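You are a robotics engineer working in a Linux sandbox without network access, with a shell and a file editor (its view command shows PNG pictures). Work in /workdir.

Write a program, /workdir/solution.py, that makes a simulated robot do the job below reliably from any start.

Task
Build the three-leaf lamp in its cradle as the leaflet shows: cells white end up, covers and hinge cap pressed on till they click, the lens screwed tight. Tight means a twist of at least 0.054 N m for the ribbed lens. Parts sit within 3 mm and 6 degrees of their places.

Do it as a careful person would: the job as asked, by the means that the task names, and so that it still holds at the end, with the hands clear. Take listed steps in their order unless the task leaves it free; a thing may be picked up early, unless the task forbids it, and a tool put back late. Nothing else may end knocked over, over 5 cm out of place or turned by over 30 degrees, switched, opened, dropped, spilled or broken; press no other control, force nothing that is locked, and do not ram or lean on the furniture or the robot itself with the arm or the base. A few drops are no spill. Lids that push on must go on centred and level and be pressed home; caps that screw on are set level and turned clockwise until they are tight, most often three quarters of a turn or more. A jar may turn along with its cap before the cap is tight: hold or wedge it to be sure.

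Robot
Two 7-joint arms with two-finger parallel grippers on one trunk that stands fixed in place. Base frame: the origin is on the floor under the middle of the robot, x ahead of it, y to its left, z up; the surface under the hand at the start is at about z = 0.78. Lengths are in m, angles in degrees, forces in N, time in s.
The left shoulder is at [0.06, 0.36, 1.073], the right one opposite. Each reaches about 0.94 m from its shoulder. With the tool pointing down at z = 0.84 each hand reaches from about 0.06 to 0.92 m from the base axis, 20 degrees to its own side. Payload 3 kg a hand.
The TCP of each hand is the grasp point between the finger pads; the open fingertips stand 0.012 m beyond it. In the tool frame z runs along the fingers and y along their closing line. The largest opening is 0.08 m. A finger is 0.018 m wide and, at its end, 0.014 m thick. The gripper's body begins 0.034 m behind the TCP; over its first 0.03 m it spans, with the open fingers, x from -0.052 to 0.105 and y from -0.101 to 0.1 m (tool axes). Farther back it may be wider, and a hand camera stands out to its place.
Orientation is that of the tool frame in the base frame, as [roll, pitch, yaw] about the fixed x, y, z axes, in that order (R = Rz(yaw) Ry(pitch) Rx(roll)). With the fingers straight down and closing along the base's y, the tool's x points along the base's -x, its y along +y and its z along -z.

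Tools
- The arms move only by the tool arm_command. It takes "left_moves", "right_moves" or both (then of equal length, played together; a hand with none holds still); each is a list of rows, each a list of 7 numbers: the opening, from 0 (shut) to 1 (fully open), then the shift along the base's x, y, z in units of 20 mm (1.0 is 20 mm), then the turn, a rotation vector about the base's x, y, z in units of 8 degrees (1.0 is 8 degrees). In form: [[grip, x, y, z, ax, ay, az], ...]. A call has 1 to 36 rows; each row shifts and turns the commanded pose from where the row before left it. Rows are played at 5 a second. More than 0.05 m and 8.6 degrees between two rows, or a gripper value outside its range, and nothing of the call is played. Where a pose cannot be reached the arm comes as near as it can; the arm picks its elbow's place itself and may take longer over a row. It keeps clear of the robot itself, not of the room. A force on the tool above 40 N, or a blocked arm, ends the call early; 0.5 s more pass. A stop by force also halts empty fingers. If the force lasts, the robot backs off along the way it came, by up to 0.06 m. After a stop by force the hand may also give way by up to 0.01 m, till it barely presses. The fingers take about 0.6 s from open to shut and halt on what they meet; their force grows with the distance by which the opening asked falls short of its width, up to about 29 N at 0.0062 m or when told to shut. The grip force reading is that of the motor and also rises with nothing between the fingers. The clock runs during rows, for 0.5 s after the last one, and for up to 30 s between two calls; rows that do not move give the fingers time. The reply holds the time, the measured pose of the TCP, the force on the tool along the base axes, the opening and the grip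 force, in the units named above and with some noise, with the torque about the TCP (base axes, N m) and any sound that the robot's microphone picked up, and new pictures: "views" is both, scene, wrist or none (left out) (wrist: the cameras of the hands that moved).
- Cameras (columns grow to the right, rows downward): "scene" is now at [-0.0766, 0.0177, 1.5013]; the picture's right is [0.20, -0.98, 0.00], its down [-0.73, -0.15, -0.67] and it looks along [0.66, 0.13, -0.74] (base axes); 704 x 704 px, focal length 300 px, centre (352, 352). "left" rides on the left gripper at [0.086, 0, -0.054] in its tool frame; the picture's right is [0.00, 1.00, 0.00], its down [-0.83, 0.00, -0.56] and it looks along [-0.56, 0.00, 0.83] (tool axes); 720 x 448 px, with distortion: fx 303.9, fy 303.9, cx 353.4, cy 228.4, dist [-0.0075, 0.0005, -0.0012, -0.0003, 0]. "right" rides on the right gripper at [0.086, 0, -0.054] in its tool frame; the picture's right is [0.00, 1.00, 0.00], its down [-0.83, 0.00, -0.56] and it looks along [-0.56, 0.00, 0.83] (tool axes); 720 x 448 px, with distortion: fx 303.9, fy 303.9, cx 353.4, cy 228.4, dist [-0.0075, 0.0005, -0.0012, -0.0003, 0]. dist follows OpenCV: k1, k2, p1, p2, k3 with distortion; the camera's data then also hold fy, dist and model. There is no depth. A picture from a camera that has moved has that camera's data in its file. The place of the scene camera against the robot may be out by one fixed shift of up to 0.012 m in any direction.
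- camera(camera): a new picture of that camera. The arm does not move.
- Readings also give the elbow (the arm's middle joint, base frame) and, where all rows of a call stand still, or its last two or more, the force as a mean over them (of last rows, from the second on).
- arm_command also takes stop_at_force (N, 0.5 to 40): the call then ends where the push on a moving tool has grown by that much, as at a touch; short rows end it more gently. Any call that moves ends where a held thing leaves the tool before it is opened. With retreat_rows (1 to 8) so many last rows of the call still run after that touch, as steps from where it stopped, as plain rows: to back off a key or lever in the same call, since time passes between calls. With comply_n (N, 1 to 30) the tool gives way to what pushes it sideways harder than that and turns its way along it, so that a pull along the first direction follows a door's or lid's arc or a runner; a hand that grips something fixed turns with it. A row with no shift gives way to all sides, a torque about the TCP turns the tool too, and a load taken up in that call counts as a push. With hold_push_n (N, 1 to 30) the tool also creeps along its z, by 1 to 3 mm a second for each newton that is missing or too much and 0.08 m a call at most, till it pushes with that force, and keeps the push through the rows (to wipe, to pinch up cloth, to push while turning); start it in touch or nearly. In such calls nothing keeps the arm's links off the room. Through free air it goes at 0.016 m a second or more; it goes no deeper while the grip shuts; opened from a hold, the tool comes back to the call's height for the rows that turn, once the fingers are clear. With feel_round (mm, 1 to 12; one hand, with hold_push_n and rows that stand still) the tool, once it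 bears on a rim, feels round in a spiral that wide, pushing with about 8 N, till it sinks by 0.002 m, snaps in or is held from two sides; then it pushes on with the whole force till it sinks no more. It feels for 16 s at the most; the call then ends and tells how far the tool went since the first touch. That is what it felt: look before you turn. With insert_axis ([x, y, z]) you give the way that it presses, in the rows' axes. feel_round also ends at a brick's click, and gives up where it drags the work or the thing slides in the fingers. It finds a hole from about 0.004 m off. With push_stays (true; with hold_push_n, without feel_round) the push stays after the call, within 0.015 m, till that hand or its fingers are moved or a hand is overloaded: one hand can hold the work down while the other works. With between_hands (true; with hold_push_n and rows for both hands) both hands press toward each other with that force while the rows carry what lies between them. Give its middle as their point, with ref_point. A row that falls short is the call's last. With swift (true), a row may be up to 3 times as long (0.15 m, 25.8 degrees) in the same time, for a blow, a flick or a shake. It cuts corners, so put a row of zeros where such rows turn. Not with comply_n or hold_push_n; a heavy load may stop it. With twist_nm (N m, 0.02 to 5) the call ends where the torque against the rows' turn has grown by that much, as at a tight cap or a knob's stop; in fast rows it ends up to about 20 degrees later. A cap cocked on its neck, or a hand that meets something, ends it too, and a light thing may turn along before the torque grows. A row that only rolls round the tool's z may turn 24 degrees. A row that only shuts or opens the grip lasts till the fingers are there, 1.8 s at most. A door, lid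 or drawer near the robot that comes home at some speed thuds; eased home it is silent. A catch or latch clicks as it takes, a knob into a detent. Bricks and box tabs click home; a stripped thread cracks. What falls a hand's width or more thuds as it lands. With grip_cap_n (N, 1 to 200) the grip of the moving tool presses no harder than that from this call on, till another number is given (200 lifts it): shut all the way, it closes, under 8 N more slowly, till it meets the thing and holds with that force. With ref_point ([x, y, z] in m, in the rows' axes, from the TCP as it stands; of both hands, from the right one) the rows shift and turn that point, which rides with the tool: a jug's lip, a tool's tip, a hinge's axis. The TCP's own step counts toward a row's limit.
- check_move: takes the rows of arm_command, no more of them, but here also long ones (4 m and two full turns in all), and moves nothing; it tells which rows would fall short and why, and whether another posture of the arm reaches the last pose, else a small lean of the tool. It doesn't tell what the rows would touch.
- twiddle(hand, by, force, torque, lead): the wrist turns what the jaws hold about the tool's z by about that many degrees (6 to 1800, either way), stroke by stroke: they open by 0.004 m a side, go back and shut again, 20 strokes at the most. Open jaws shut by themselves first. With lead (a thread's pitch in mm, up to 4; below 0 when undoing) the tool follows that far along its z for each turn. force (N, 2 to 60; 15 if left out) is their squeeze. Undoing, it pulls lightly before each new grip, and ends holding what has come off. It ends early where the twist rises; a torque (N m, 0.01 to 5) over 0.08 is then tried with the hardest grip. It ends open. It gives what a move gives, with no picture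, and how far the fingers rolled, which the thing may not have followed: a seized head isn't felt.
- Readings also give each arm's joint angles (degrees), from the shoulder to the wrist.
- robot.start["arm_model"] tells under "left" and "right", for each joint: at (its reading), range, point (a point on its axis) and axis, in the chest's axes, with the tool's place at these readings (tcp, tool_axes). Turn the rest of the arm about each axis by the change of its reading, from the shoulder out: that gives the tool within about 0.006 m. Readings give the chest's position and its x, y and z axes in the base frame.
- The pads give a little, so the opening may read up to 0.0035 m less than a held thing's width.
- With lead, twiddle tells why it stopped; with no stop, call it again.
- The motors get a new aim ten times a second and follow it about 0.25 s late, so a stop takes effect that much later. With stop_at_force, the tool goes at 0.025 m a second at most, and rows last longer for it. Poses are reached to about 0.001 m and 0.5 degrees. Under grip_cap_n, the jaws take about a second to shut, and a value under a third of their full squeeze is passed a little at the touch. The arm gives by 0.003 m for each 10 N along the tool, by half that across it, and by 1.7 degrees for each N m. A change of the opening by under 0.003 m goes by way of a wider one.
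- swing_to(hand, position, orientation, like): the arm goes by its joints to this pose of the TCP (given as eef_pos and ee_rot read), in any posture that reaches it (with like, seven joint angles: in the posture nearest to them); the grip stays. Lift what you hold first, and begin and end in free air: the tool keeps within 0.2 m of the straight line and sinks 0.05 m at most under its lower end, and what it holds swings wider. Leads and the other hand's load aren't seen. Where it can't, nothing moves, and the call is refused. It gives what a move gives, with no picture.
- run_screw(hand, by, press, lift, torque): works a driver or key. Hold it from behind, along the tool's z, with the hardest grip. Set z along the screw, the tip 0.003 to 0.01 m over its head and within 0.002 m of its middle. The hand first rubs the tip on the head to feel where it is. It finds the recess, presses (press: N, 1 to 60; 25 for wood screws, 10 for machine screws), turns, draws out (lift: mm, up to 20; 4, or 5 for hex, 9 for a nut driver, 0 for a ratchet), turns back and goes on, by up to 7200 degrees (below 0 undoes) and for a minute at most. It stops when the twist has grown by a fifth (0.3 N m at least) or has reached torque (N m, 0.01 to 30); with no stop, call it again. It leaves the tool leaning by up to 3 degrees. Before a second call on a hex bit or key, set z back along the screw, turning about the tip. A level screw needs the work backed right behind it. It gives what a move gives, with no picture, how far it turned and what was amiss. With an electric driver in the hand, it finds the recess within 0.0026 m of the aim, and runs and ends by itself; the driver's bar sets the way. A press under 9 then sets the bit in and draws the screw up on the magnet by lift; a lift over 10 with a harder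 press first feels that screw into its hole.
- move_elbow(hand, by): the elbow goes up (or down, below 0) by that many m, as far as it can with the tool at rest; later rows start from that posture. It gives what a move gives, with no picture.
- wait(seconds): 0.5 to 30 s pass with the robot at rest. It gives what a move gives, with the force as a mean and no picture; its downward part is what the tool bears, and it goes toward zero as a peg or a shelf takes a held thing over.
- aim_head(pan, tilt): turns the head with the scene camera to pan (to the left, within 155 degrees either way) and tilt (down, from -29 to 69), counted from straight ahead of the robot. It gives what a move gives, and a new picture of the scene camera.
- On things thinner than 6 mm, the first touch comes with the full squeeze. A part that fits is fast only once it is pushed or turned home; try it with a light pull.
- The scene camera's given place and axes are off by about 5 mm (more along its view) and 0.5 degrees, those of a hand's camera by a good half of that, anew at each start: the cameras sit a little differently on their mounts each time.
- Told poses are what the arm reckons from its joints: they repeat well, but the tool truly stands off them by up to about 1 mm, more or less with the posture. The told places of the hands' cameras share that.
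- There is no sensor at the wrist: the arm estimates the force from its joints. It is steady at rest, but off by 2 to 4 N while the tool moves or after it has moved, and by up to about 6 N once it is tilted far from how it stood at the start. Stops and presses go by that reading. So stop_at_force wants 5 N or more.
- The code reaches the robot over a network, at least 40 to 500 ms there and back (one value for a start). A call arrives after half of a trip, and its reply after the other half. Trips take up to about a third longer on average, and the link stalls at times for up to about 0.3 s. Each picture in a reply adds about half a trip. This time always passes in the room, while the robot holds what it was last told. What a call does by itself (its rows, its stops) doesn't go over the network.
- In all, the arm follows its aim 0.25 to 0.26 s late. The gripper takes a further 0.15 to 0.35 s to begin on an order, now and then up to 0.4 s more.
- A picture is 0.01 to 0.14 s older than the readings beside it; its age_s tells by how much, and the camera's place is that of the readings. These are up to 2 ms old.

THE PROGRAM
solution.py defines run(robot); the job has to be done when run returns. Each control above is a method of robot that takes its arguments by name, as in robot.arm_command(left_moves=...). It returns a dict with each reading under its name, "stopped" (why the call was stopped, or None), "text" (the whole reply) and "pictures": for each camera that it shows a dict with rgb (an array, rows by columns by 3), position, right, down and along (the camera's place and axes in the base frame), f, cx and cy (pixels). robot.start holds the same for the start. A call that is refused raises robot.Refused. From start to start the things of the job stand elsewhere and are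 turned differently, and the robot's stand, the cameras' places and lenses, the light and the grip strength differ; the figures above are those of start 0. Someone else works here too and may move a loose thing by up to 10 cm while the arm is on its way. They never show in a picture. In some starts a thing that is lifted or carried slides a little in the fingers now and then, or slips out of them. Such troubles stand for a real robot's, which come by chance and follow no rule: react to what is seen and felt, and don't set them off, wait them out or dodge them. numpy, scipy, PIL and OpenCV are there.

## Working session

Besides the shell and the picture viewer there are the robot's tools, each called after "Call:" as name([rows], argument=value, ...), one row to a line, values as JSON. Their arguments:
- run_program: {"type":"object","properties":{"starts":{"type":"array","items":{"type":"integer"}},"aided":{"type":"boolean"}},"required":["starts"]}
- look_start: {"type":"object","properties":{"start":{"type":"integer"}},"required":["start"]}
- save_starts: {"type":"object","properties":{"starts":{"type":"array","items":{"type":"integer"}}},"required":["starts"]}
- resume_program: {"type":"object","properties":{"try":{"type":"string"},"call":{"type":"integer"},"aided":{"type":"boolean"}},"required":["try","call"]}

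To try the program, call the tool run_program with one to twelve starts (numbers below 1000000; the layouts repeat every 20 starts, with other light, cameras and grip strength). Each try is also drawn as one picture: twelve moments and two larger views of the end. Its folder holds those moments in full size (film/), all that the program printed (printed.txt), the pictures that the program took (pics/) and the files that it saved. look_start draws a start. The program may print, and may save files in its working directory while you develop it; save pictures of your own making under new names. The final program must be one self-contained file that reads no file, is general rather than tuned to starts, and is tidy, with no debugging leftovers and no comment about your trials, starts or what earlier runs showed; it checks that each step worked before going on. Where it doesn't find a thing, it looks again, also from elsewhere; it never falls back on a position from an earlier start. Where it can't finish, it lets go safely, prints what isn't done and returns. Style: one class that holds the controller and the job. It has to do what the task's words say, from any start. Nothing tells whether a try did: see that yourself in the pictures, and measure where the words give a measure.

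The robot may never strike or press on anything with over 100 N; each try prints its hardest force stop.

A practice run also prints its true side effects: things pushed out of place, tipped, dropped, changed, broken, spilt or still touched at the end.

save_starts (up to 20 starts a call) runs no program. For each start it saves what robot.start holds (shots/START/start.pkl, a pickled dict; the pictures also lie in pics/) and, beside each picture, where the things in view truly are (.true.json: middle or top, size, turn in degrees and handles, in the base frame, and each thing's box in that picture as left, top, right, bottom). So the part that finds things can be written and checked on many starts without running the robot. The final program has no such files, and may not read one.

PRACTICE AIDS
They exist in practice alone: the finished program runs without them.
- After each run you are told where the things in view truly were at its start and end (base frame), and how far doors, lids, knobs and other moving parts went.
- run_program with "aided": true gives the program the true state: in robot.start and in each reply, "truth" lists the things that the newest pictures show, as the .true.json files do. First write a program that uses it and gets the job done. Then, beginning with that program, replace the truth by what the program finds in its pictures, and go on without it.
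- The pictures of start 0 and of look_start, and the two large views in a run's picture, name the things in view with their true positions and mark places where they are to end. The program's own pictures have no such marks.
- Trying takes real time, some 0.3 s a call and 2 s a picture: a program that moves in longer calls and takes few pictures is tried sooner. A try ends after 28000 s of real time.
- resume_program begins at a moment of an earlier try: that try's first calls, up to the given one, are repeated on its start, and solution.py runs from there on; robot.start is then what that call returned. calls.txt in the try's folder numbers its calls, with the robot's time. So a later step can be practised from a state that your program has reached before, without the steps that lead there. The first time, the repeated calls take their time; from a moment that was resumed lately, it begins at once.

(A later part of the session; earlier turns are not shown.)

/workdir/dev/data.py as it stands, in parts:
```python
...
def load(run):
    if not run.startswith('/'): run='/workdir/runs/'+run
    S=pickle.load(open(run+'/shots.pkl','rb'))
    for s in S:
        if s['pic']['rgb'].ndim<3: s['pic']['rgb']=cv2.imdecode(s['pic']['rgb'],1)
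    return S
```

```bash
cd /workdir; cat src/b_models.py; cat src/c_vision.py
```

```text
# ---------------------------------------------------------------- models

def hub_form():
    fork = []
    for ys in ((4.6, 7.5), (-7.5, -4.6)):
        foot = [(x, y, z) for y in ys for x, z in ((26, 58.6), (37.7, 58.6), (41.5, 62.4), (41.5, 65.6), (26, 65.6))]
        fork += [solid(foot, "orange"), box((26, 32.2), ys, (65.6, 72.4), "orange"), box((36, 41.5), ys, (65.6, 72.4), "orange")]
    body = [(15.2, 27), (25.7, 34.8), (28, 39.4), (28, 71.8)]
    holes = [edge for angle in (60, 180, 300) for edge in loop(carry(turn("z", angle) @ shift(x=14.5), ring(7.4, 71.8, 20)))]
    return shape([lathe([(4.5, 0), (12.9, 7.5), (12.9, 27)], "any", 24), lathe(body),
                  lathe(body + [(24.2, 75)], "orange", hides=False), *threefold(fork)], holes + loop(ring(22.9, 75)))


def cell_form():
    return shape([lathe([(7, 0), (7, 41)], "purple", 24), lathe([(7, 41), (7, 46)], "white", 24),
                  lathe([(7, 46), (7, 49)], "purple", 24), lathe([(4.5, 49), (4.5, 49.3), (2.5, 50)], "any", 16)], spacing=2)


def leaf_form():
    walls = [box((-41, 41), (17 * s, 19.5 * s), (1, 12.5)) for s in (-1, 1)]
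    walls += [box((39 * s, 41.5 * s), (-18, 18), (1, 12.5)) for s in (-1, 1)]
    pin = moved(shift(50.8, 0, 7) @ turn("x", 90), [lathe([(1.5, -9), (1.5, 9)], "any", 12)])
    return shape([slab(84, 40, 4.5, [(1.2, 0), (0, 1.2), (0, 11.8), (1.2, 13)], "dark", hides=False),
                  box((-40, 40), (-18, 18), (0.5, 3)), box((42, 55), (-3.5, 3.5), (3.5, 10.5), "dark"), *walls, *pin],
                 loop(outline(78, 34, 1.5, 12.8)))


def strip_form():
    lights = [edge for x in (-31, -21, -11, 11, 21, 31) for y in (-9, 0, 9)
              for edge in loop(np.array([(x + a, y + b, 2.2) for a, b in ((-1.5, -1.5), (1.5, -1.5), (1.5, 1.5), (-1.5, 1.5))]))]
    return shape([box((-37, 37), (-15, 15), (0, 1.6), "white"), box((-4, 4), (-6, 6), (1.6, 5), "dark")])


def cover_form():
    return shape([slab(84, 40, 4.5, [(1.5, 4), (0, 5.5), (0, 11.5), (1.5, 13)], "white"),
                  slab(76, 32, 2, [(0, 0), (0, 4)], "white")])


def cap_form():
    return shape([lathe([(41, 0), (41, 3)], "orange", 48), lathe([(26.7, 3), (26.7, 19.5)], "orange"),
                  lathe([(21.5, 19.5), (21.5, 25.5)], "orange"), lathe([(19, 25.5), (19, 26)], "white")],
                 loop(ring(24.5, 0), -UP))


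def lens_form():
    return shape([lathe([(25.5, 0), (25.5, 17), (23.5, 20.5), (18, 23.5), (10, 25.3), (2, 26)], "white")],
                 loop(ring(22, 0), -UP))


def cradle_form():
    arm = [box((22, 124), (-19.9, 19.9), (7.7, 8), "white"), box((62.3, 120), (-12.9, 12.9), (8, 69.2), "tan"),
           box((108.3, 120), (-24.3, 24.3), (62, 69.2), "tan"),
           *(box((108.3, 120), (21.3 * s, 24.3 * s), (69.2, 75.2), "tan") for s in (-1, 1))]
    pins = [s for y in (-11, 11) for s in moved(shift(36.2, y), [lathe([(2.4, 8), (2.4, 71)], "any", 10)])]
    return shape([lathe([(34, 7.7), (34, 8)], "white"), lathe([(21.9, 8), (21.9, 34)], "tan"), *pins, *threefold(arm)],
                 loop(ring(13.4, 34)))


def finger_solids(opening):
    tip = [(x, y, z) for x, z in ((-9, -6), (9, -6), (-9, 9), (9, 9), (-5, 12), (5, 12)) for y in (0, 14.5)]
    link = [(x, y, z) for x in (-10, 10) for y, z in ((8, -6), (14.5, -6), (27, -22), (27, -34), (11, -34), (11, -22))]
    return [solid(np.add(points, (0, opening / 2, 0)) * (1, side, 1)) for points in (tip, link) for side in (-1, 1)]


@lru_cache(maxsize=None)
def finger_form(opening):
    return shape(finger_solids(opening), spacing=None)


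@lru_cache(maxsize=None)
def hand_form(opening):
    """The gripper with its camera and wrist, in the tool frame."""
    return shape([box((-22, 22), (-102, 102), (-105, -34)), box((-31, 31), (-45, 45), (-105, -70)),
                  box((-52, -20), (-17, 17), (-85, -43)), box((20, 106), (-19, 19), (-100, -44)),
                  lathe([(46, -250), (46, -105)], sides=10), box((-30, 30), (-95, 95), (-150, -105)),
                  *finger_solids(opening)], spacing=None)


def pad_form(opening):
    """The borders of the black finger pads as the hand's camera sees them."""
    lines = [((9, 9.3, -5), (9, 9.3, 7.5), (1, 1, 0)), ((7, 8.75, -6), (-8, 8.75, -6), (0, 1, -1.5)),
             ((9, 0, 8.55), (9, 8, 8.55), (1, 0, 0.9)), ((-9.3, 1, -6), (-9.3, 7.5, -6), (-0.4, 0, -1))]
    marks = [((np.add(a, (0, opening / 2, 0))) * side, np.add(b, (0, opening / 2, 0)) * side, *[unit(out * side)] * 2)
             for a, b, out in lines for side in np.array([(1, 1, 1), (1, -1, 1)])]
    return shape([box((-1, 1), (-1, 1), (-1, 1))], marks, "dark")


FORMS = {"hub": hub_form(), "cell": cell_form(), "leaf": leaf_form(), "strip": strip_form(),
         "cover": cover_form(), "cap": cap_form(), "lens": lens_form(), "cradle": cradle_form()}


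# ---------------------------------------------------------------- pictures

BOARD_RGB = np.array([165.0, 150.0, 120.0])


def ramp(value, low, high):
    return np.clip((value - low) / (high - low), 0, 1)


def make_view(picture, eye, gain):
    """An undistorted, white-balanced picture with its gradients and a map for each colour."""
    lens = np.array([[picture["f"], 0, picture["cx"]], [0, picture.get("fy", picture["f"]), picture["cy"]], [0, 0, 1]])
    size = picture["rgb"].shape[1::-1]
    maps = cv2.initUndistortRectifyMap(lens, np.array(picture.get("dist", np.zeros(5)), float), None, lens, size, cv2.CV_32FC1)
    rgb = cv2.remap(picture["rgb"].astype(np.float32), *maps, cv2.INTER_CUBIC, borderMode=cv2.BORDER_REPLICATE)
    rgb = np.maximum(rgb, 0) * np.float32(gain)
    smooth = cv2.GaussianBlur(rgb, (0, 0), 0.7)
    level = cv2.GaussianBlur(rgb.mean(2), (0, 0), 4)[..., None] + 25
    slopes = [cv2.Scharr(smooth, cv2.CV_32F, dx, 1 - dx) / 32 / level for dx in (1, 0)]
    return Record(rgb=rgb, lens=lens, size=size, eye=eye, slopes=slopes, colours=colour_maps(rgb), fingers=[])


def colour_maps(rgb):
    def tints(blur):
        image = cv2.GaussianBlur(rgb, (0, 0), blur)
        red, green, blue = np.log(image + 6).transpose(2, 0, 1)
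        return image.mean(2), red - green, blue - green

    light, red, blue = tints(0.8)
    orange = ramp(red, 0.4, 0.6) * ramp(blue, 0.0, -0.15)
    purple = ramp(blue, 0.18, 0.33) * ramp(red, 0.03, 0.13)
    white = ramp(light, 70, 110) * ramp(blue - red, -0.21, -0.13) * ramp(red, -0.2, -0.12) * ramp(blue, 0.25, 0.15)
    tan = ramp(light, 50, 80) * ramp(blue - red, -0.15, -0.22) * ramp(red, 0.3, 0.2) * ramp(red, -0.05, 0.02)
    light, red, blue = tints(1.5)
    dark = ramp(light, 125, 95) * ramp(blue - red, -0.13, -0.03) * ramp(red, -0.2, -0.1) * ramp(blue, 0.25, 0.15)
    return np.stack([np.ones_like(light), orange, purple, white, dark, tan]).astype(np.float32)


def project(view, points):
    local = carry(inv(view.eye), points)
    return local[..., :2] / np.maximum(local[..., 2:], 1) * np.diag(view.lens)[:2] + view.lens[:2, 2]


def at_height(view, pixels, z):
    """Where the rays through pixels meet the level z."""
    pixels = np.asarray(pixels, float)
    flat = (pixels - view.lens[:2, 2]) / np.diag(view.lens)[:2]
    rays = np.concatenate([flat, np.ones_like(flat[..., :1])], -1) @ view.eye[:3, :3].T
    return view.eye[:3, 3] + rays * (z - view.eye[2, 3]) / np.minimum(rays[..., 2:], -1e-3)


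def sample(image, pixels):
    return cv2.remap(image, pixels.astype(np.float32), None, cv2.INTER_LINEAR)


def in_frame(view, pixels, border=3):
    return ((pixels > border) & (pixels < np.array(view.size) - 1 - border)).all(-1)


def visible_edges(items, view, others, limit):
    """Points on those edges of the items that should show in the view, with their normals in the picture."""
    eye, rows = view.eye[:3, 3], []
    for item in items:
        form = item.form
        rays = carry(inv(item.pose), eye) - form.points
        first, second = (rays * form.first).sum(1) > 0, (rays * form.second).sum(1) > 0
        keep = (first != second) | (first & form.sharp)
        steps, outward = (v[keep] @ item.pose[:3, :3].T for v in (form.steps, form.first + form.second))
        rows.append(np.c_[carry(item.pose, form.points[keep]), steps, outward, (first != second)[keep], form.colours[keep]])
    rows = np.vstack(rows)
    pixels = project(view, rows[:, :3])
    steps = project(view, rows[:, :3] + rows[:, 3:6]) - pixels
    normals = unit(steps[:, ::-1] * (1, -1))
    normals[((project(view, rows[:, :3] + 0.1 * rows[:, 6:9]) - pixels) * normals).sum(1) < 0] *= -1
    lengths = norm(steps, axis=1) * in_frame(view, pixels) * (carry(inv(view.eye), rows[:, :3])[:, 2] > 15)
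    spacing = max(1.5, lengths.sum() / limit)
    counts = np.diff(np.floor(np.cumsum(lengths) / spacing), prepend=0)
    index = np.flatnonzero(counts)
    for item in items:
        index = index[~hidden(rows[index, :3], eye, item, -0.15)]
    unhindered = len(index)
    for item in others + view.fingers:
        index = index[~hidden(rows[index, :3], eye, item, 0.6)]
    return Record(points=rows[index, :3], pixels=pixels[index], normals=normals[index], rim=rows[index, 9] > 0,
                  colours=rows[index, 10].astype(int), lengths=counts[index] * spacing, shown=len(index) / max(unhindered, 1))


def edge_profiles(view, edges, reach):
    """How much each pixel across an edge point looks like that edge, from 0 to 1, and the raw slopes."""
    offsets = np.arange(-reach, reach + 1)
    normals = edges.normals[:, None]
    pixels = edges.pixels[:, None] + offsets[:, None] * normals
    dx, dy = (sample(slope, pixels) for slope in view.slopes)
    across = norm(dx * normals[..., :1] + dy * normals[..., 1:], axis=2)
    along = norm(dx * normals[..., 1:] - dy * normals[..., :1], axis=2)
    slope = np.maximum(across - along, 0).astype(np.float32)
    peak = slope / (cv2.dilate(slope, np.ones((1, 5))) + 1e-6)
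    strength = slope ** 2 / (slope ** 2 + 0.035 ** 2) * peak ** 3
    x, y = np.clip((pixels - 2.5 * normals).round().astype(int), 0, np.array(view.size) - 1).transpose(2, 0, 1)
    inside = view.colours[edges.colours[:, None], y, x]
    return (strength * (0.4 + 0.6 * inside)).astype(np.float32), across


def edge_motion(view, edges, frame):
    """How many pixels each edge point moves across its edge per mm and degree of motion in frame."""
    local = carry(inv(view.eye), edges.points)
    scaled = edges.normals * np.diag(view.lens)[:2] / local[:, 2:]
    pull = np.c_[scaled, -(scaled * local[:, :2]).sum(1) / local[:, 2]] @ view.eye[:3, :3].T @ frame[:3, :3]
    return np.c_[pull, np.radians(np.cross(carry(inv(frame), edges.points), pull))]


def search_step(profiles, motion, weights, guess, spread, share):
    """The motion that puts most edge points on edges: a random search that narrows down."""
    rng = np.random.default_rng(0)
    reach = profiles.shape[1] // 2
    rows = np.arange(len(motion)) * profiles.shape[1] + reach
    mean, root, best = np.zeros(6), np.diag(spread * share), np.zeros((1, 6))
    for blur in np.geomspace(max(reach / 9, 1), 0.8, 6):
        soft = cv2.dilate(profiles, np.ones((1, 2 * int(blur) + 1)))
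        soft = cv2.GaussianBlur(soft, (2 * int(2 * blur) + 1, 1), blur)
        soft[:, [0, -1]] = 0
        steps = np.vstack([best, mean + rng.standard_normal((500, 6)) @ root.T])
        moves = np.clip(np.rint(steps @ motion.T), -reach, reach).astype(int)
        scores = soft.ravel()[rows + moves] @ weights - 0.006 * (((steps + guess) / spread) ** 2).sum(1)
        best = steps[np.argsort(-scores)[:30]]
        mean = best[:10].mean(0)
        root = 1.2 * np.linalg.cholesky(np.cov(best.T) + np.diag((0.01 * spread) ** 2))
    return best[0]


def polish_step(profiles, slopes, motion, lengths, guess, spread):
    """The robust least-squares motion that takes each edge point to the nearest edge."""
    reach = profiles.shape[1] // 2
    offsets, rows = np.arange(-reach, reach + 1), np.arange(len(motion))
    found = np.argmax((profiles * np.exp(-offsets ** 2 / 12))[:, 1:-1], axis=1) + 1
    before, at, after = (slopes[rows, found + k] for k in (-1, 0, 1))
    misses = offsets[found] + np.clip(0.5 * (after - before) / np.maximum(2 * at - before - after, 1e-6), -0.7, 0.7)
    noise = np.hypot(0.35, 0.12 * norm(motion[:, :3], axis=1))
    step = np.zeros(6)
    for width in (3, 2, 1.5, 1.5):
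        weights = profiles[rows, found] * lengths / 15 / noise ** 2 / (1 + ((misses - motion @ step) / noise / width) ** 2) ** 2
        information = motion.T @ (weights[:, None] * motion) + np.diag(spread ** -2.0)
        step = np.linalg.solve(information, motion.T @ (weights * misses) - guess / spread ** 2)
    return step


def fit(items, views, others, spread, axes=None):
    """Moves the items as one till their edges lie on those of the views.

    spread is how far (3 x mm, 3 x degrees, along axes) they may be off. The result holds the
    motion, the moved items and how well the pictures bear them out.
    """
    spread = np.array(spread, float)
    frame = placed(np.eye(4) if axes is None else axes, np.mean([centre(item) for item in items], axis=0))
    guess = np.zeros(6)
    for share in (1.0, 0.35, 0, 0, None):
        motion = frame @ shift(*guess[:3]) @ spin(guess[3:]) @ inv(frame)
        trial = [thing(item.kind, item.form, motion @ item.pose) for item in items]
        seen = [(view, visible_edges(trial, view, others, 400)) for view in views]
        seen = [(view, edges) for view, edges in seen if len(edges.points) > 5]
        if not seen:
            return Record(motion=np.eye(4), items=items, support=0.0, length=0.0, shown=0.0, off=0.0)
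        moves = np.vstack([edge_motion(view, edges, frame @ shift(*guess[:3])) for view, edges in seen])
        lengths = np.concatenate([edges.lengths for _, edges in seen])
        rims = np.concatenate([edges.rim for _, edges in seen])
        reach = int(np.clip(2.5 * (share or 0) * np.percentile(norm(moves * spread, axis=1), 90), 5, 70))
        profiles, slopes = (np.vstack(part) for part in zip(*(edge_profiles(*pair, reach) for pair in seen)))
        weights = lengths * np.where(rims, 1, 0.5)
        if share:
            guess += search_step(profiles, moves, weights / weights.sum(), guess, spread, share)
        elif share == 0:
            guess += polish_step(profiles, slopes, moves, weights, guess, spread)
    support = profiles[:, reach - 1:reach + 2].max(1) @ weights / weights.sum()
    return Record(motion=motion, items=trial, support=support, length=weights.sum(),
                  shown=max(edges.shown for _, edges in seen), off=norm(guess / spread))
```

```bash
cd /workdir; cat dev/lib.py dev/opt.py dev/t8.py dev/data.py
```

```text
import glob,sys
import warnings; warnings.simplefilter('ignore')
exec(''.join(open(f).read() for f in sorted(glob.glob('/workdir/src/[a-d]_*.py'))))
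from data import load
from meas import tile
from PIL import Image
NOMINAL=shift(86,0,-54)@np.block([[Rotation.from_euler('xyz',[-34.23,0,90],degrees=True).as_matrix(),np.zeros((3,1))],[np.zeros((1,3)),np.ones((1,1))]])
def toolpose(st,h):
    T=shift(*np.array(st[h+'_eef_pos'])*1000); T[:3,:3]=Rotation.from_euler('xyz',st[h+'_ee_rot'],degrees=True).as_matrix(); return T
def toldeye(p):
    T=shift(*np.array(p['position'])*1000); T[:3,:3]=Rotation.from_matrix(np.array([p['right'],p['down'],p['along']]).T).as_matrix(); return T
def draw(view,items,others=[],k=4,box=None,gain=1.0,pad=25):
    e=visible_edges(items,view,others,1500)
    if box is None:
        lo=np.maximum(e.pixels.min(0)-pad,0).astype(int); hi=np.minimum(e.pixels.max(0)+pad,view.size).astype(int); box=(*lo,*hi)
    x0,y0,x1,y1=box
    if k>20: k=k/max(x1-x0,y1-y0)
    im=cv2.resize(np.clip(view.rgb[y0:y1,x0:x1]*gain,0,255).astype(np.uint8),None,fx=k,fy=k,interpolation=cv2.INTER_CUBIC)
    for p,r in zip(e.pixels,e.rim):
        q=((p-(x0,y0)+0.5)*k-0.5)
        cv2.circle(im,tuple((q*16).round().astype(int).tolist()),12,(0,255,0) if r else (0,200,255),-1,cv2.LINE_AA,4)
    return im
def six(T): return np.r_[T[:3,3],rotvec(T)]
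np.set_printoptions(precision=2,suppress=True,linewidth=200)
import pickle
def calT(c): return shift(*c[:3]*1000)@spin(np.degrees(c[3:]))
def boardgain(s,S,eye):
    v=Record(eye=eye,lens=np.array([[s['pic']['f'],0,s['pic']['cx']],[0,s['pic']['f'],s['pic']['cy']],[0,0,1]]),size=(720,448))
    P=np.array([[x,y,788] for x in np.linspace(-80,110,12) for y in np.linspace(-360,360,40)])+(S[0],S[1],0)
    uv=project(v,P).round().astype(int); ok=(uv[:,0]>0)&(uv[:,0]<719)&(uv[:,1]>0)&(uv[:,1]<300)
    return BOARD_RGB/np.median(s['pic']['rgb'][uv[ok,1],uv[ok,0]],0)
def views12(run,hand='left',names=None,S=(600,0),cal='cal12.pkl'):
    c=calT(pickle.load(open('/workdir/dev/'+cal,'rb'))[hand]); out=[]
    shots=load(run)
    g=np.nanmedian([boardgain(s,S,toldeye(s['pic'])) for s in shots if s['hand']==hand],0)
    for i,s in enumerate(shots):
        if s['hand']!=hand or (names and s['name'] not in names): continue
        v=make_view(s['pic'],toldeye(s['pic'])@c,g); v.shot=s; v.i=i; v.tool=toolpose(s['state'],hand)
        v.fingers=[thing('hand',finger_form(round(s['state'][hand+'_width']*1000)),v.tool)]
        out.append(v)
    return out
import copy,os
def calib(shots,h,S0):
    sh=[s for s in shots if s['hand']==h and s['state'][h+'_width']>0.079 and s['name'] in('cradle','survey')]
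    g=np.nanmedian([boardgain(s,S0,toldeye(s['pic'])) for s in sh],0)
    V=[make_view(s['pic'],NOMINAL,g) for s in sh[:7]]
    pads=[thing('f',pad_form(80),np.eye(4))]
    mount=inv(fit(pads,V,[],[3,3,4,.02,.02,.02]).motion)@NOMINAL; E=[]
    for s,v in zip(sh,V):
        if s['name']!='cradle': continue
        T=toolpose(s['state'],h); v.eye=T@mount; v.fingers=[thing('hand',finger_form(80),T)]
        ff=fit([thing('c',FORMS['cradle'],shift(S0[0]+1.2,S0[1],787.6))],[v],[],[2,2,2,.5,.5,.5]); E.append(rotvec(inv(T)@inv(ff.motion)@T))
    mount=spin(np.median(E,0)*(1,1,0))@mount
    for v in V: v.eye=mount; v.fingers=[]
    f=fit(pads,V,[],[.7,.7,.7,.01,.01,.5]); mount=inv(f.motion)@mount
    return mount,g
CALRUN={'start12':('004_start12',(600,0)),'start0':('003_start0',(500,150))}
def getviews(run,names=None,idx=None):
    shots=load(run); key=run.split('_')[1]
    cr,S0=CALRUN.get(key,(run,None))
    if S0 is None: S0=shots[0]['S']*1000
    fn=f'/workdir/dev/mount_{key}.pkl'
    if not os.path.exists(fn):
        cs=load(cr); pickle.dump({h:calib(cs,h,S0) for h in('left','right') if any(s['hand']==h and s['name']=='cradle' for s in cs)},open(fn,'wb'))
    M=pickle.load(open(fn,'rb')); out=[]
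    for i,s in enumerate(shots):
        h=s['hand']
        if h not in M or (names and s['name'] not in names) or (idx is not None and i not in idx): continue
        T=toolpose(s['state'],h); v=make_view(s['pic'],T@M[h][0],M[h][1]); v.shot=s; v.i=i; v.tool=T; v.hand=h
        v.fingers=[thing('hand',finger_form(round(s['state'][h+'_width']*1000)),T)]
        v.cradle=thing('cradle',FORMS['cradle'],shift(S0[0]+1.2,S0[1],787.6)); out.append(v)
    return out
def truthpose(t):
    k=t['name'].split()[-1]; c=np.array(t['centre'])*1000; yaw=t.get('yaw',0)
    if k=='hub': return k,shift(*c)@turn('z',yaw+90)@shift(-6.5,0,-37.5)
    if k=='leaf': return k,shift(*c)@turn('z',yaw+180)@shift(-6.5,0,-6.5)
    if k in FORMS and k!='cradle': return k,shift(*c)@turn('z',yaw)@shift(0,0,-t['size'][2]*500)
    return None,None
def truththings(v):
    out=[]
    for t in v.shot['truth']:
        k,T=truthpose(t)
        if k: it=thing(k,FORMS[k],T); it.tilt=t['tilt']; out.append(it)
    return out
from lib import *
from scipy.spatial import cKDTree
def optimise(build,p0,groups,iters=6,hold={},camspread=(0.6,)*3+(0.1,)*3,psig=1.0):
    """groups: Record(pose, views, others, spread); every view also gets its own small correction"""
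    names=list(p0); x=np.array([p0[n] for n in names],float); x0=x.copy()
    sig=np.array([hold.get(n,psig) for n in names])
    for g in groups:
        g.x=np.zeros(6); g.vx=[np.zeros(6) for v in g.views]
    for it in range(iters):
        mk=lambda x: build(Record(**dict(zip(names,x))))
        F=mk(x); FD=[mk(x+0.15*np.eye(len(x))[i]) for i in range(len(x))]
        n=len(x)+sum(6+6*len(g.views) for g in groups)
        H=np.zeros((n,n)); b=np.zeros(n); k=len(x); H[:k,:k]=np.diag(sig**-2.); b[:k]=-(x-x0)/sig**2
        allr=[];sup=[]
        for g in groups:
            kg=k; k+=6; sp=np.array(g.spread,float)
            H[kg:k,kg:k]+=np.diag(sp**-2.); b[kg:k]-=g.x/sp**2
            g.items=[]
            for v,vx in zip(g.views,g.vx):
                cs=np.array(camspread,float); H[k:k+6,k:k+6]+=np.diag(cs**-2.); b[k:k+6]-=vx/cs**2
                T=g.pose@shift(*(g.x+vx)[:3])@spin((g.x+vx)[3:])
                g.items.append(thing('x',F,T))
                e=visible_edges([thing('x',F,T)],v,g.others,700)
                if len(e.points)>5:
                    reach=6; prof,sl=edge_profiles(v,e,reach); off=np.arange(-reach,reach+1); rows=np.arange(len(prof))
                    fo=np.argmax((prof*np.exp(-off**2/(30 if it<2 else 12)))[:,1:-1],1)+1
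                    be,at,af=(sl[rows,fo+j] for j in(-1,0,1)); r=off[fo]+np.clip(.5*(af-be)/np.maximum(2*at-be-af,1e-6),-.7,.7)
                    M=edge_motion(v,e,T); noise=np.hypot(.35,.12*norm(M[:,:3],axis=1))
                    w=prof[rows,fo]*e.lengths/15/noise**2/(1+(r/noise/(5 if it<2 else 2))**2)**2
                    J=np.zeros((len(r),n)); J[:,kg:kg+6]=M; J[:,k:k+6]=M
                    P=carry(inv(T),e.points); i0=cKDTree(F.points).query(P)[1]
                    key=lambda f,i=slice(None): np.c_[f.points[i],3*(f.first+f.second)[i]]
                    for j,fd in enumerate(FD):
                        d,i1=cKDTree(key(fd)).query(key(F,i0)); dp=fd.points[i1]-F.points[i0]
                        t=unit(F.steps[i0]); dp-=t*(dp*t).sum(1)[:,None]; dp[norm(dp,axis=1)>0.35]=0
                        J[:,j]=(M[:,:3]*dp).sum(1)/0.15
                    H+=J.T@(w[:,None]*J); b+=J.T@(w*r); allr.append(r[prof[rows,fo]>.5]); sup.append(prof[:,reach-1:reach+2].max(1).mean())
                k+=6
        d=np.linalg.solve(H,b); x+=d[:len(x)]; k=len(x)
        for g in groups:
            g.x+=d[k:k+6]; k+=6
            for vx in g.vx: vx+=d[k:k+6]; k+=6
    sd=np.sqrt(np.diag(inv(H)))[:len(x)]
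    print('med|r| %.2f support %.2f'%(np.median(abs(np.concatenate(allr))),np.mean(sup)),' '.join('%s=%.2f(%.2f)'%t for t in zip(names,x,sd)))
    return mk(x)
def grp(pose,views,others=[],spread=(2,2,2,1,1,2)): return Record(pose=pose,views=views,others=others,spread=spread)
def groups(kind,specs,form=None,spread=(1,1,1,1.5,1.5,2),init=(2,2,2,2,2,2),pick=None):
    G=[]
    for spec in specs:
        run,ii=spec.split(':'); V=getviews(glob.glob(f'/workdir/runs/{run}*')[0].split('/')[-1],idx=[int(i) for i in ii.split(',')])
        v=V[0]; T=truththings(v)
        it=min([t for t in T if t.kind==kind],key=lambda t:norm(centre(t)-carry(v.eye,[0,20,90])))
        others=[t for t in T if t is not it]+[v.cradle]
        oh='left' if v.hand=='right' else 'right'; st=v.shot['state']
        others.append(thing('hand',finger_form(round(st[oh+'_width']*1000)),toolpose(st,oh)))
        it.form=form or it.form
        sp=np.array(init,float); sp[3:5]+=it.tilt
        f=fit([it],V,others,sp); g=grp(f.items[0].pose,V,others,spread); g.truth=it.pose; g.spec=spec; G.append(g)
    return G
def report(G,gain=1.1,n=6,k=600):
    for g in G: print(g.spec,six(placed(np.eye(4),g.items[0].pose[:3,3]-g.truth[:3,3])),six(inv(g.truth)@g.items[0].pose)[3:],'tilt',g.shot if 0 else '')
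    tile([draw(g.views[0],[g.items[0]],g.others,k=k,gain=gain,pad=12) for g in G[:n]],'/workdir/v/a.png',3)
from opt import *
which=sys.argv[1]; hold={}; gain=1.1; kw={}
if which=='leaf':
    def build(p):
        walls = [box((-41, 41), (17.5 * s, 19.5 * s), (1, 12.5)) for s in (-1, 1)]
        walls += [box((39.5 * s, 41.5 * s), (-18, 18), (1, 12.5)) for s in (-1, 1)]
        pin = moved(shift(p.px, 0, p.pz) @ turn("x", 90), [lathe([(1.5, -p.pl), (1.5, p.pl)], "any", 12)])
        tab=solid([(x,y,z) for y in(-p.ty,p.ty) for x,z in((41.9,p.t0),(p.tx-p.tc,p.t0),(p.tx,p.t0+p.tc),(p.tx,p.t1-p.tc),(p.tx-p.tc,p.t1),(41.9,p.t1))],"dark")
        return shape([slab(p.L, p.W, p.c, [(p.b0, 0),(p.b0*.3,p.b0*.3), (0, p.b0), (0, 13-p.b1),(p.b1*.3,13-p.b1*.3), (p.b1, 13)], "dark", hides=False),
                  box((-40, 40), (-18, 18), (0.5, 3)), tab, *walls, *pin], loop(outline(p.Li, p.Wi, 1.5, 12.8)),spacing=None)
    p0=dict(px=51.5,pz=7,pl=9,ty=3.5,t0=3.5,t1=10.5,tx=55,tc=1.5,L=84,W=40,c=4,b0=1.2,b1=1.2,Li=78,Wi=34); hold=dict(L=.05,W=.05); gain=1.8
    specs=['005:12','005:13','005:15','005:16','005:18','005:19','007:0','007:1','005:14','005:17','005:20','003:13,14,15,16','012_start23:12','012_start28:12','012_start24:12']
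if which=='cell':
    def build(p): return shape([lathe([(p.r-.3,0),(p.r,.4), (p.r, p.b0)], "purple", 24), lathe([(p.r, p.b0), (p.r, p.b1)], "white", 24),
                  lathe([(p.r, p.b1), (p.r, p.t-.4),(p.r-.4,p.t)], "purple", 24)],loop(ring(p.m,p.t,20)),spacing=None)
    p0=dict(r=7,b0=42,b1=46.5,t=49,m=4.8); hold=dict(r=.02)
    specs=['005:3','005:4','005:7','005:10','005:5','005:11','005:6','005:9','003:18,19','012_start28:11']
if which=='strip':
    def build(p):
        return shape([box((-p.L, p.L), (-p.W, p.W), (0, p.t), "white"), solid([(x*(p.cx-i),y*(p.cy-i),z) for x in(-1,1) for y in(-1,1) for i,z in((0,p.t),(0,p.ct-.5),(.5,p.ct))], "dark")],spacing=None)
    p0=dict(L=37,W=15,t=1.6,cx=4,cy=6,ct=5); hold=dict(L=.03)
    specs=['007:5','007:6','007:8','007:9','008:0','008:1','003:20,21','007:7','007:10']
if which=='cover':
    def build(p):
        return shape([slab(p.L, p.W, p.c, [(p.b0, p.z),(p.b0*.3,p.z+p.b0*.3), (0, p.z+p.b0), (0, 13-p.b1),(p.b1*.3,13-p.b1*.3), (p.b1, 13)], "white"),slab(p.l,p.w,2,[(0,0),(0,p.z)],"white")],spacing=None)
    p0=dict(L=84,W=40,c=4,b0=1,b1=2,z=4,l=76,w=32); hold=dict(L=.05,W=.05)
    specs=['008:3','008:4','008:5','008:6','009:0','009:1','009:3','003:24,25','012_start23:22','012_start28:21']
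if which=='cap':
    def build(p):
        return shape([lathe([(41, 0), (41, p.f)], "orange", 48), lathe([(p.r, p.f), (p.r, p.z-p.c),(p.r-p.c,p.z)], "orange"),
                  lathe([(p.rt, p.z), (p.rt, p.zt)], "orange")],loop(ring(p.rd, p.zd)),spacing=None)
    p0=dict(f=2.5,r=27,z=18,c=1,rt=21.5,zt=26,rd=19,zd=26)
    specs=['010:0','010:2','010:3','010:4','010:6','009:5,6','010:1','010:5','004:18','003:17']
if which=='lens':
    def build(p):
        return shape([lathe([(p.r, 0), (p.r, p.z0), (p.r1, p.z1), (19, p.z2), (11, p.z3), (3, p.z4)], "white")],spacing=None)
    p0=dict(r=25.5,z0=17,r1=23.8,z1=20.5,z2=23.5,z3=25.3,z4=26); hold=dict(r=.05,r1=.05)
    specs=['010:8','010:9','010:10','010:11','010:7','011:1','010:12','011:5','003:22,23']
G=groups(which,specs,build(Record(**p0)),**kw)
optimise(build,p0,G,7,hold=hold,camspread=(.3,)*3+(.05,)*3,psig=1.0)
report(G,gain); os.rename('/workdir/v/a.png',f'/workdir/v/{which}.png')
import pickle,cv2,glob,numpy as np
def load(run):
    if not run.startswith('/'): run='/workdir/runs/'+run
    S=pickle.load(open(run+'/shots.pkl','rb'))
    for s in S:
        if s['pic']['rgb'].ndim<3: s['pic']['rgb']=cv2.imdecode(s['pic']['rgb'],1)
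    return S
```

```bash
cd /workdir/dev; cat base.py e2.py meas.py; python - <<'E'
from data import load
import glob
for r in ['012_start23','012_start28']:
    print(r,[(i,s['hand'][0],s['name']) for i,s in enumerate(load(r))])
E
```

```text
import numpy as np, cv2, pickle, os, time
from scipy.spatial.transform import Rotation as Rot

DOWN = np.diag([-1.0, 1.0, -1.0])
def rz(a): return Rot.from_euler('z', a, degrees=True).as_matrix()
def ry(a): return Rot.from_euler('y', a, degrees=True).as_matrix()
def rx(a): return Rot.from_euler('x', a, degrees=True).as_matrix()
def down(yaw, pitch=0): return rz(yaw) @ ry(pitch) @ DOWN
CAM = np.array([0.086, 0, -0.054]); ALONG = np.array([-0.5632, 0, 0.8263])
def split(R):
    z = R[:, 2]; ax = np.cross([0, 0, -1.0], z); n = np.linalg.norm(ax)
    sw = ax / n * np.arctan2(n, -z[2]) if n > 1e-9 else np.zeros(3)
    T = Rot.from_rotvec(-sw).as_matrix() @ R @ DOWN
    return sw, np.degrees(np.arctan2(T[1, 0], T[0, 0]))
def join(sw, yaw): return Rot.from_rotvec(sw).as_matrix() @ rz(yaw) @ DOWN
def near(a, ref): return ref + (a - ref + 180) % 360 - 180

class Base:
    def __init__(s, robot):
        s.r = robot; s.last = robot.start
        s.grip = {h: (1.0 if s.last[h + '_finger_force'] < 3 else 0.0) for h in ('left', 'right')}
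        s.shots = []
        s.cmd = {h: s.pose(h) for h in ('left', 'right')}
    def pose(s, h):
        return np.array(s.last[h + '_eef_pos']), Rot.from_euler('xyz', s.last[h + '_ee_rot'], degrees=True).as_matrix()
    def rows(s, h, p0, R0, p1, R1, g, step=0.045, astep=8.0):
        q = s.last[h + '_joint angles']; sg = 1 if h == 'left' else -1
        sw0, y0 = split(R0); sw1, y1 = split(R1)
        y0 = near(y0, sg * (q[6] - q[0] - q[2]))
        az = -sg * np.degrees(np.arctan2(p1[1] - sg * 0.36, p1[0] - 0.06))
        y1 = near(y1, sg * (-45 - az))
        n = max(1, int(np.ceil(max(np.linalg.norm(p1 - p0) / step, np.hypot(y1 - y0, np.degrees(np.linalg.norm(sw1 - sw0))) / astep))))
        while True:
            Rs = [join(sw0 + (sw1 - sw0) * k / n, y0 + (y1 - y0) * k / n) for k in range(n + 1)]
            rv = [Rot.from_matrix(Rs[k + 1] @ Rs[k].T).as_rotvec(degrees=True) for k in range(n)]
            if max(np.linalg.norm(v) for v in rv) < 8.5: break
            n += 1
        return [[g, *((p1 - p0) / n / 0.02), *(v / 8)] for v in rv]
    def go(s, h, p, R=None, g=None, step=0.045, still=1, **kw):
        p0, R0 = s.cmd[h]
        s.cmd[h] = (np.array(p, float), R0 if R is None else R)
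        if g is not None: s.grip[h] = g
        rows = s.rows(h, p0, R0, np.array(p, float), R0 if R is None else R, s.grip[h], step) + [[s.grip[h], 0, 0, 0, 0, 0, 0]] * still
        rows = [[float(v) for v in r] for r in rows]
        for i in range(0, len(rows), 36):
            s.last = s.r.arm_command(**{h + '_moves': rows[i:i + 36]}, **kw)
            if s.last['stopped']: s.cmd[h] = s.pose(h); break
        if np.linalg.norm(s.pose(h)[0] - s.cmd[h][0]) > 0.02 and not kw:
            s.show(h, 'SHORT'); s.cmd[h] = s.pose(h)
        return s.last
    def hand(s, h, g, n=1, **kw):
        s.grip[h] = g
        s.last = s.r.arm_command(**{h + '_moves': [[g, 0, 0, 0, 0, 0, 0]] * n}, **kw)
        s.show(h, 'hand')
    def show(s, h, name=''):
        L = s.last
        extra = [l for l in L['text'].split('\n') if not l.startswith(('time_s', 'left', 'right', 'chest', 'head'))]
        extra = [e.replace('the force on the tool changed by as much as was asked', 'F').split('; the commanded pose')[0] for e in extra]
        print(name, h[0], L['time_s'], L[h + '_eef_pos'], L[h + '_ee_rot'], 'F', L[h + '_ft_force'], 'T', L[h + '_ft_torque'], 'w', L[h + '_width'], L[h + '_finger_force'], extra)
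    def snap(s, h, name):
        r = s.r.camera(camera=h)
        pic = r['pictures'][h]
        s.shots.append(dict(name=name, hand=h, pic=pic, truth=r.get('truth'), state={k: v for k, v in s.last.items() if k not in ('pictures',)}))
        return r
    def look(s, h, target, dist, yaw=0, pitch=0, name=''):
        R = down(yaw, pitch)
        p = np.array(target) - dist * R @ ALONG - R @ CAM
        s.go(h, p, R)
        return s.snap(h, name)
    def dump(s, name='shots.pkl'):
        pickle.dump(s.shots, open(name, 'wb'))

def run(robot):
    b = Base(robot)
    T = robot.start['truth']
    cap = [t for t in T if 'cap' in t['name']][0]['centre']
    S = np.array([cap[0] - 0.093, cap[1] - 0.096, 0])
    b.shots.append(dict(name='scene', hand='scene', pic=robot.start['pictures']['scene'], truth=T, state={k: v for k, v in robot.start.items() if k != 'pictures'}))
    b.go('right', [0.45, -0.5, 1.12], down(0))
    for h, sg in (('left', 1), ('right', -1)):
        for y in (0.36, 0.14):
            b.go(h, S + [-0.03, sg * y, 1.06], down(0), g=1.0, still=2)
            r = b.snap(h, 'survey')
        for yaw in (0, -60, -120):
            b.look(h, S + [0, 0, 0.82], 0.24, yaw * sg, name='cradle')
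        b.look(h, S + [0, 0, 0.82], 0.24, 0, name='cradle')
        for g in (0.5, 0.0, 1.0):
            b.hand(h, g, 2); b.snap(h, 'fingers')
        seen = set()
        for t in T:
            k = t['name'].split()[-1]
            if k not in ('hub', 'cell', 'leaf', 'cover', 'lens', 'strip', 'cap'): continue
            c = np.array(t['centre'])
            if (c[1] > S[1]) != (sg > 0): continue
            if k in seen and not (t['tilt'] > 20 or c[0] > S[0] + 0.13): continue
            seen.add(k)
            b.look(h, c, 0.24, 0, name=k)
        b.go(h, [0.45, 0.5 * sg, 1.12], down(0))
    for s in b.shots:
        s['pic'] = dict(s['pic'], rgb=cv2.imencode('.png', s['pic']['rgb'])[1])
        s['S'] = S
    b.dump()
import sys,pickle,numpy as np,cv2
from scipy.spatial.transform import Rotation as Rot
from scipy.optimize import least_squares
from PIL import Image, ImageDraw
def load(run): return pickle.load(open(f'/workdir/runs/{run}/shots.pkl','rb'))
def campose(pic,cal=np.zeros(6)):
    R=np.array([pic['right'],pic['down'],pic['along']]).T
    U,_,V=np.linalg.svd(R); R=U@V
    return R@Rot.from_rotvec(cal[3:]).as_matrix(), np.array(pic['position'])+R@cal[:3]
def proj(pic,P,cal=np.zeros(6)):
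    R,t=campose(pic,cal); Q=(np.atleast_2d(P)-t)@R
    x,y=Q[:,0]/Q[:,2],Q[:,1]/Q[:,2]
    k1,k2,p1,p2,k3=pic.get('dist',np.zeros(5)); r2=x*x+y*y; d=1+k1*r2+k2*r2*r2
    return np.stack([pic['f']*(x*d+2*p1*x*y+p2*(r2+2*x*x))+pic['cx'],pic.get('fy',pic['f'])*(y*d+p1*(r2+2*y*y)+2*p2*x*y)+pic['cy']],1)
def rays(pic,uv,cal=np.zeros(6)):
    K=np.array([[pic['f'],0,pic['cx']],[0,pic.get('fy',pic['f']),pic['cy']],[0,0,1.]])
    n=cv2.undistortPoints(np.array(uv,float).reshape(-1,1,2),K,np.array(pic.get('dist',np.zeros(5)),float)).reshape(-1,2)
    R,t=campose(pic,cal); d=np.c_[n,np.ones(len(n))]@R.T
    return t,d/np.linalg.norm(d,axis=1)[:,None]
def tri(obs):
    A=np.zeros((3,3));b=np.zeros(3)
    for t,d in obs:
        M=np.eye(3)-np.outer(d,d);A+=M;b+=M@t
    return np.linalg.solve(A,b)
def rect(pic,cal,o,ex,ey,xr,yr,res=0.0002,grid=0.01):
    xs=np.arange(xr[0],xr[1],res); ys=np.arange(yr[1],yr[0],-res)
    X,Y=np.meshgrid(xs,ys); P=np.array(o)+X.reshape(-1,1)*np.array(ex)+Y.reshape(-1,1)*np.array(ey)
    uv=proj(pic,P,cal).astype(np.float32).reshape(*X.shape,2)
    im=cv2.remap(pic['rgb'],uv[...,0],uv[...,1],cv2.INTER_CUBIC)
    if grid:
        ov=im.copy()
        for g in np.arange(np.ceil(xr[0]/grid),xr[1]/grid):
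            u=int(round((g*grid-xr[0])/res)); cv2.line(ov,(u,0),(u,im.shape[0]),(0,255,255),1)
        for g in np.arange(np.ceil(yr[0]/grid),yr[1]/grid):
            v=int(round((yr[1]-g*grid)/res)); cv2.line(ov,(0,v),(im.shape[1],v),(0,255,255),1)
        im=cv2.addWeighted(im,0.75,ov,0.25,0)
        for g in np.arange(np.ceil(xr[0]/grid),xr[1]/grid):
            u=int(round((g*grid-xr[0])/res)); cv2.putText(im,'%d'%round(g*grid*1000),(u+1,11),0,0.38,(255,255,0),1)
        for g in np.arange(np.ceil(yr[0]/grid),yr[1]/grid):
            v=int(round((yr[1]-g*grid)/res)); cv2.putText(im,'%d'%round(g*grid*1000),(0,v-1),0,0.38,(255,255,0),1)
    return im
def tile(ims,out,cols):
    w=max(i.shape[1] for i in ims); h=max(i.shape[0] for i in ims)
    W=np.zeros((h*((len(ims)+cols-1)//cols),w*min(cols,len(ims)),3),np.uint8)
    for k,i in enumerate(ims): W[(k//cols)*h:(k//cols)*h+i.shape[0],(k%cols)*w:(k%cols)*w+i.shape[1]]=i
    Image.fromarray(W).save(out)
def zoom(rgb,box,k,gain=1.0,step=10):
    x0,y0,x1,y1=box
    im=cv2.resize(np.clip(rgb[y0:y1,x0:x1]*gain,0,255).astype(np.uint8),None,fx=k,fy=k,interpolation=cv2.INTER_CUBIC)
    if step:
      for x in range((x0+step-1)//step*step,x1,step):
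        u=int((x-x0+.5)*k); cv2.line(im,(u,0),(u,6),(255,255,0),1); 
        if x%(2*step)==0: cv2.putText(im,str(x),(u-10,18),0,0.35,(255,255,0),1)
      for y in range((y0+step-1)//step*step,y1,step):
        v=int((y-y0+.5)*k); cv2.line(im,(0,v),(6,v),(255,255,0),1)
        if y%(2*step)==0: cv2.putText(im,str(y),(8,v+4),0,0.35,(255,255,0),1)
    return im
012_start23 [(0, 's', 'scene'), (1, 'l', 'survey'), (2, 'l', 'survey'), (3, 'l', 'cradle'), (4, 'l', 'cradle'), (5, 'l', 'cradle'), (6, 'l', 'cradle'), (7, 'l', 'fingers'), (8, 'l', 'fingers'), (9, 'l', 'fingers'), (10, 'l', 'hub'), (11, 'l', 'cell'), (12, 'l', 'leaf'), (13, 'l', 'cell'), (14, 'l', 'leaf'), (15, 'l', 'cap'), (16, 'r', 'survey'), (17, 'r', 'survey'), (18, 'r', 'cradle'), (19, 'r', 'cradle'), (20, 'r', 'cradle'), (21, 'r', 'cradle'), (22, 'r', 'fingers'), (23, 'r', 'fingers'), (24, 'r', 'fingers'), (25, 'r', 'strip'), (26, 'r', 'cover'), (27, 'r', 'cover'), (28, 'r', 'lens')]
012_start28 [(0, 's', 'scene'), (1, 'l', 'survey'), (2, 'l', 'survey'), (3, 'l', 'cradle'), (4, 'l', 'cradle'), (5, 'l', 'cradle'), (6, 'l', 'cradle'), (7, 'l', 'fingers'), (8, 'l', 'fingers'), (9, 'l', 'fingers'), (10, 'l', 'hub'), (11, 'l', 'cell'), (12, 'l', 'leaf'), (13, 'l', 'leaf'), (14, 'l', 'cap'), (15, 'r', 'survey'), (16, 'r', 'survey'), (17, 'r', 'cradle'), (18, 'r', 'cradle'), (19, 'r', 'cradle'), (20, 'r', 'cradle'), (21, 'r', 'fingers'), (22, 'r', 'fingers'), (23, 'r', 'fingers'), (24, 'r', 'strip'), (25, 'r', 'cover'), (26, 'r', 'cover'), (27, 'r', 'lens')]
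```

```bash
cd /workdir/dev; sed -i "s/,'003:20,21'//; s/,'003:24,25'//; s/,'003:22,23'//" t8.py; for k in strip cover lens; do python t8.py $k 2>&1 | tail -15; done
```

```text
med|r| 0.12 support 0.78 L=37.00(0.03) W=15.08(0.07) t=1.54(0.06) cx=3.98(0.07) cy=6.00(0.06) ct=5.47(0.09)
007:5 [-0.41  1.14  0.98  0.    0.    0.  ] [-0.77 -1.54 -0.23] tilt 
007:6 [-1.06  1.4   0.19  0.    0.    0.  ] [-1.09 -1.69 -0.22] tilt 
007:8 [0.17 1.64 1.02 0.   0.   0.  ] [-0.48 -0.31  0.65] tilt 
007:9 [-0.16  1.22  0.76  0.    0.    0.  ] [-0.51 -0.44  0.54] tilt 
008:0 [-0.82  2.18  0.26  0.    0.    0.  ] [-7.48 -0.99  0.15] tilt 
008:1 [-1.01  1.77  0.26  0.    0.    0.  ] [-7.51 -0.55  0.58] tilt 
007:7 [-1.25  2.46  1.18  0.    0.    0.  ] [-2.45  7.35  1.69] tilt 
007:10 [-0.1   2.04  0.56  0.    0.    0.  ] [-0.65 -0.25 -0.18] tilt 
med|r| 0.12 support 0.76 L=84.00(0.05) W=40.02(0.05) c=2.57(0.24) b0=3.51(0.43) b1=2.56(0.31) z=2.04(0.18) l=75.84(0.95) w=31.62(0.61)
008:3 [1.91 1.89 0.07 0.   0.   0.  ] [ 0.92 -0.2  -0.07] tilt 
008:4 [ 0.86 -1.85  0.24  0.    0.    0.  ] [ 4.12 -0.2  -0.11] tilt 
008:5 [-0.75 -1.06 -0.38  0.    0.    0.  ] [ 0.75 -1.64 -0.59] tilt 
008:6 [0.87 1.34 0.55 0.   0.   0.  ] [ 1.23 -0.13  0.6 ] tilt 
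009:0 [0.32 1.17 0.41 0.   0.   0.  ] [ 0.2  -1.38  0.01] tilt 
009:1 [ 0.57  2.89 -0.25  0.    0.    0.  ] [ 0.35 -1.56 -0.2 ] tilt 
009:3 [ 0.69  2.37 -0.21  0.    0.    0.  ] [ 0.26 -0.13  0.41] tilt 
012_start23:22 [ 1.21 -0.33  1.51  0.    0.    0.  ] [ 0.73 -1.14 -1.19] tilt 
012_start28:21 [-0.29 -1.    1.03  0.    0.    0.  ] [-0.19  0.59 -1.13] tilt 
med|r| 0.17 support 0.83 r=25.54(0.04) z0=16.30(0.28) r1=23.79(0.05) z1=19.56(0.17) z2=23.27(0.17) z3=25.40(0.94) z4=26.00(1.00)
010:8 [0.93 2.19 0.43 0.   0.   0.  ] [-1.8  -0.08  0.27] tilt 
010:9 [ 0.86 -1.52 -1.18  0.    0.    0.  ] [ 0.35 -2.71 -0.26] tilt 
010:10 [-0.11 -1.19  1.09  0.    0.    0.  ] [-0.19 -1.54  0.07] tilt 
010:11 [-1.13  2.07 -0.77  0.    0.    0.  ] [-1.61 -0.21  0.41] tilt 
010:7 [ 0.26  1.58 -0.53  0.    0.    0.  ] [-1.62 -0.54 -0.24] tilt 
011:1 [-0.55  1.36 -0.37  0.    0.    0.  ] [-2.04 -0.84  0.99] tilt 
010:12 [-0.52  1.32 -0.54  0.    0.    0.  ] [-2.05 -0.71 -0.85] tilt 
011:5 [-0.07  1.78 -0.12  0.    0.    0.  ] [-0.16 -0.95  0.23] tilt 
```

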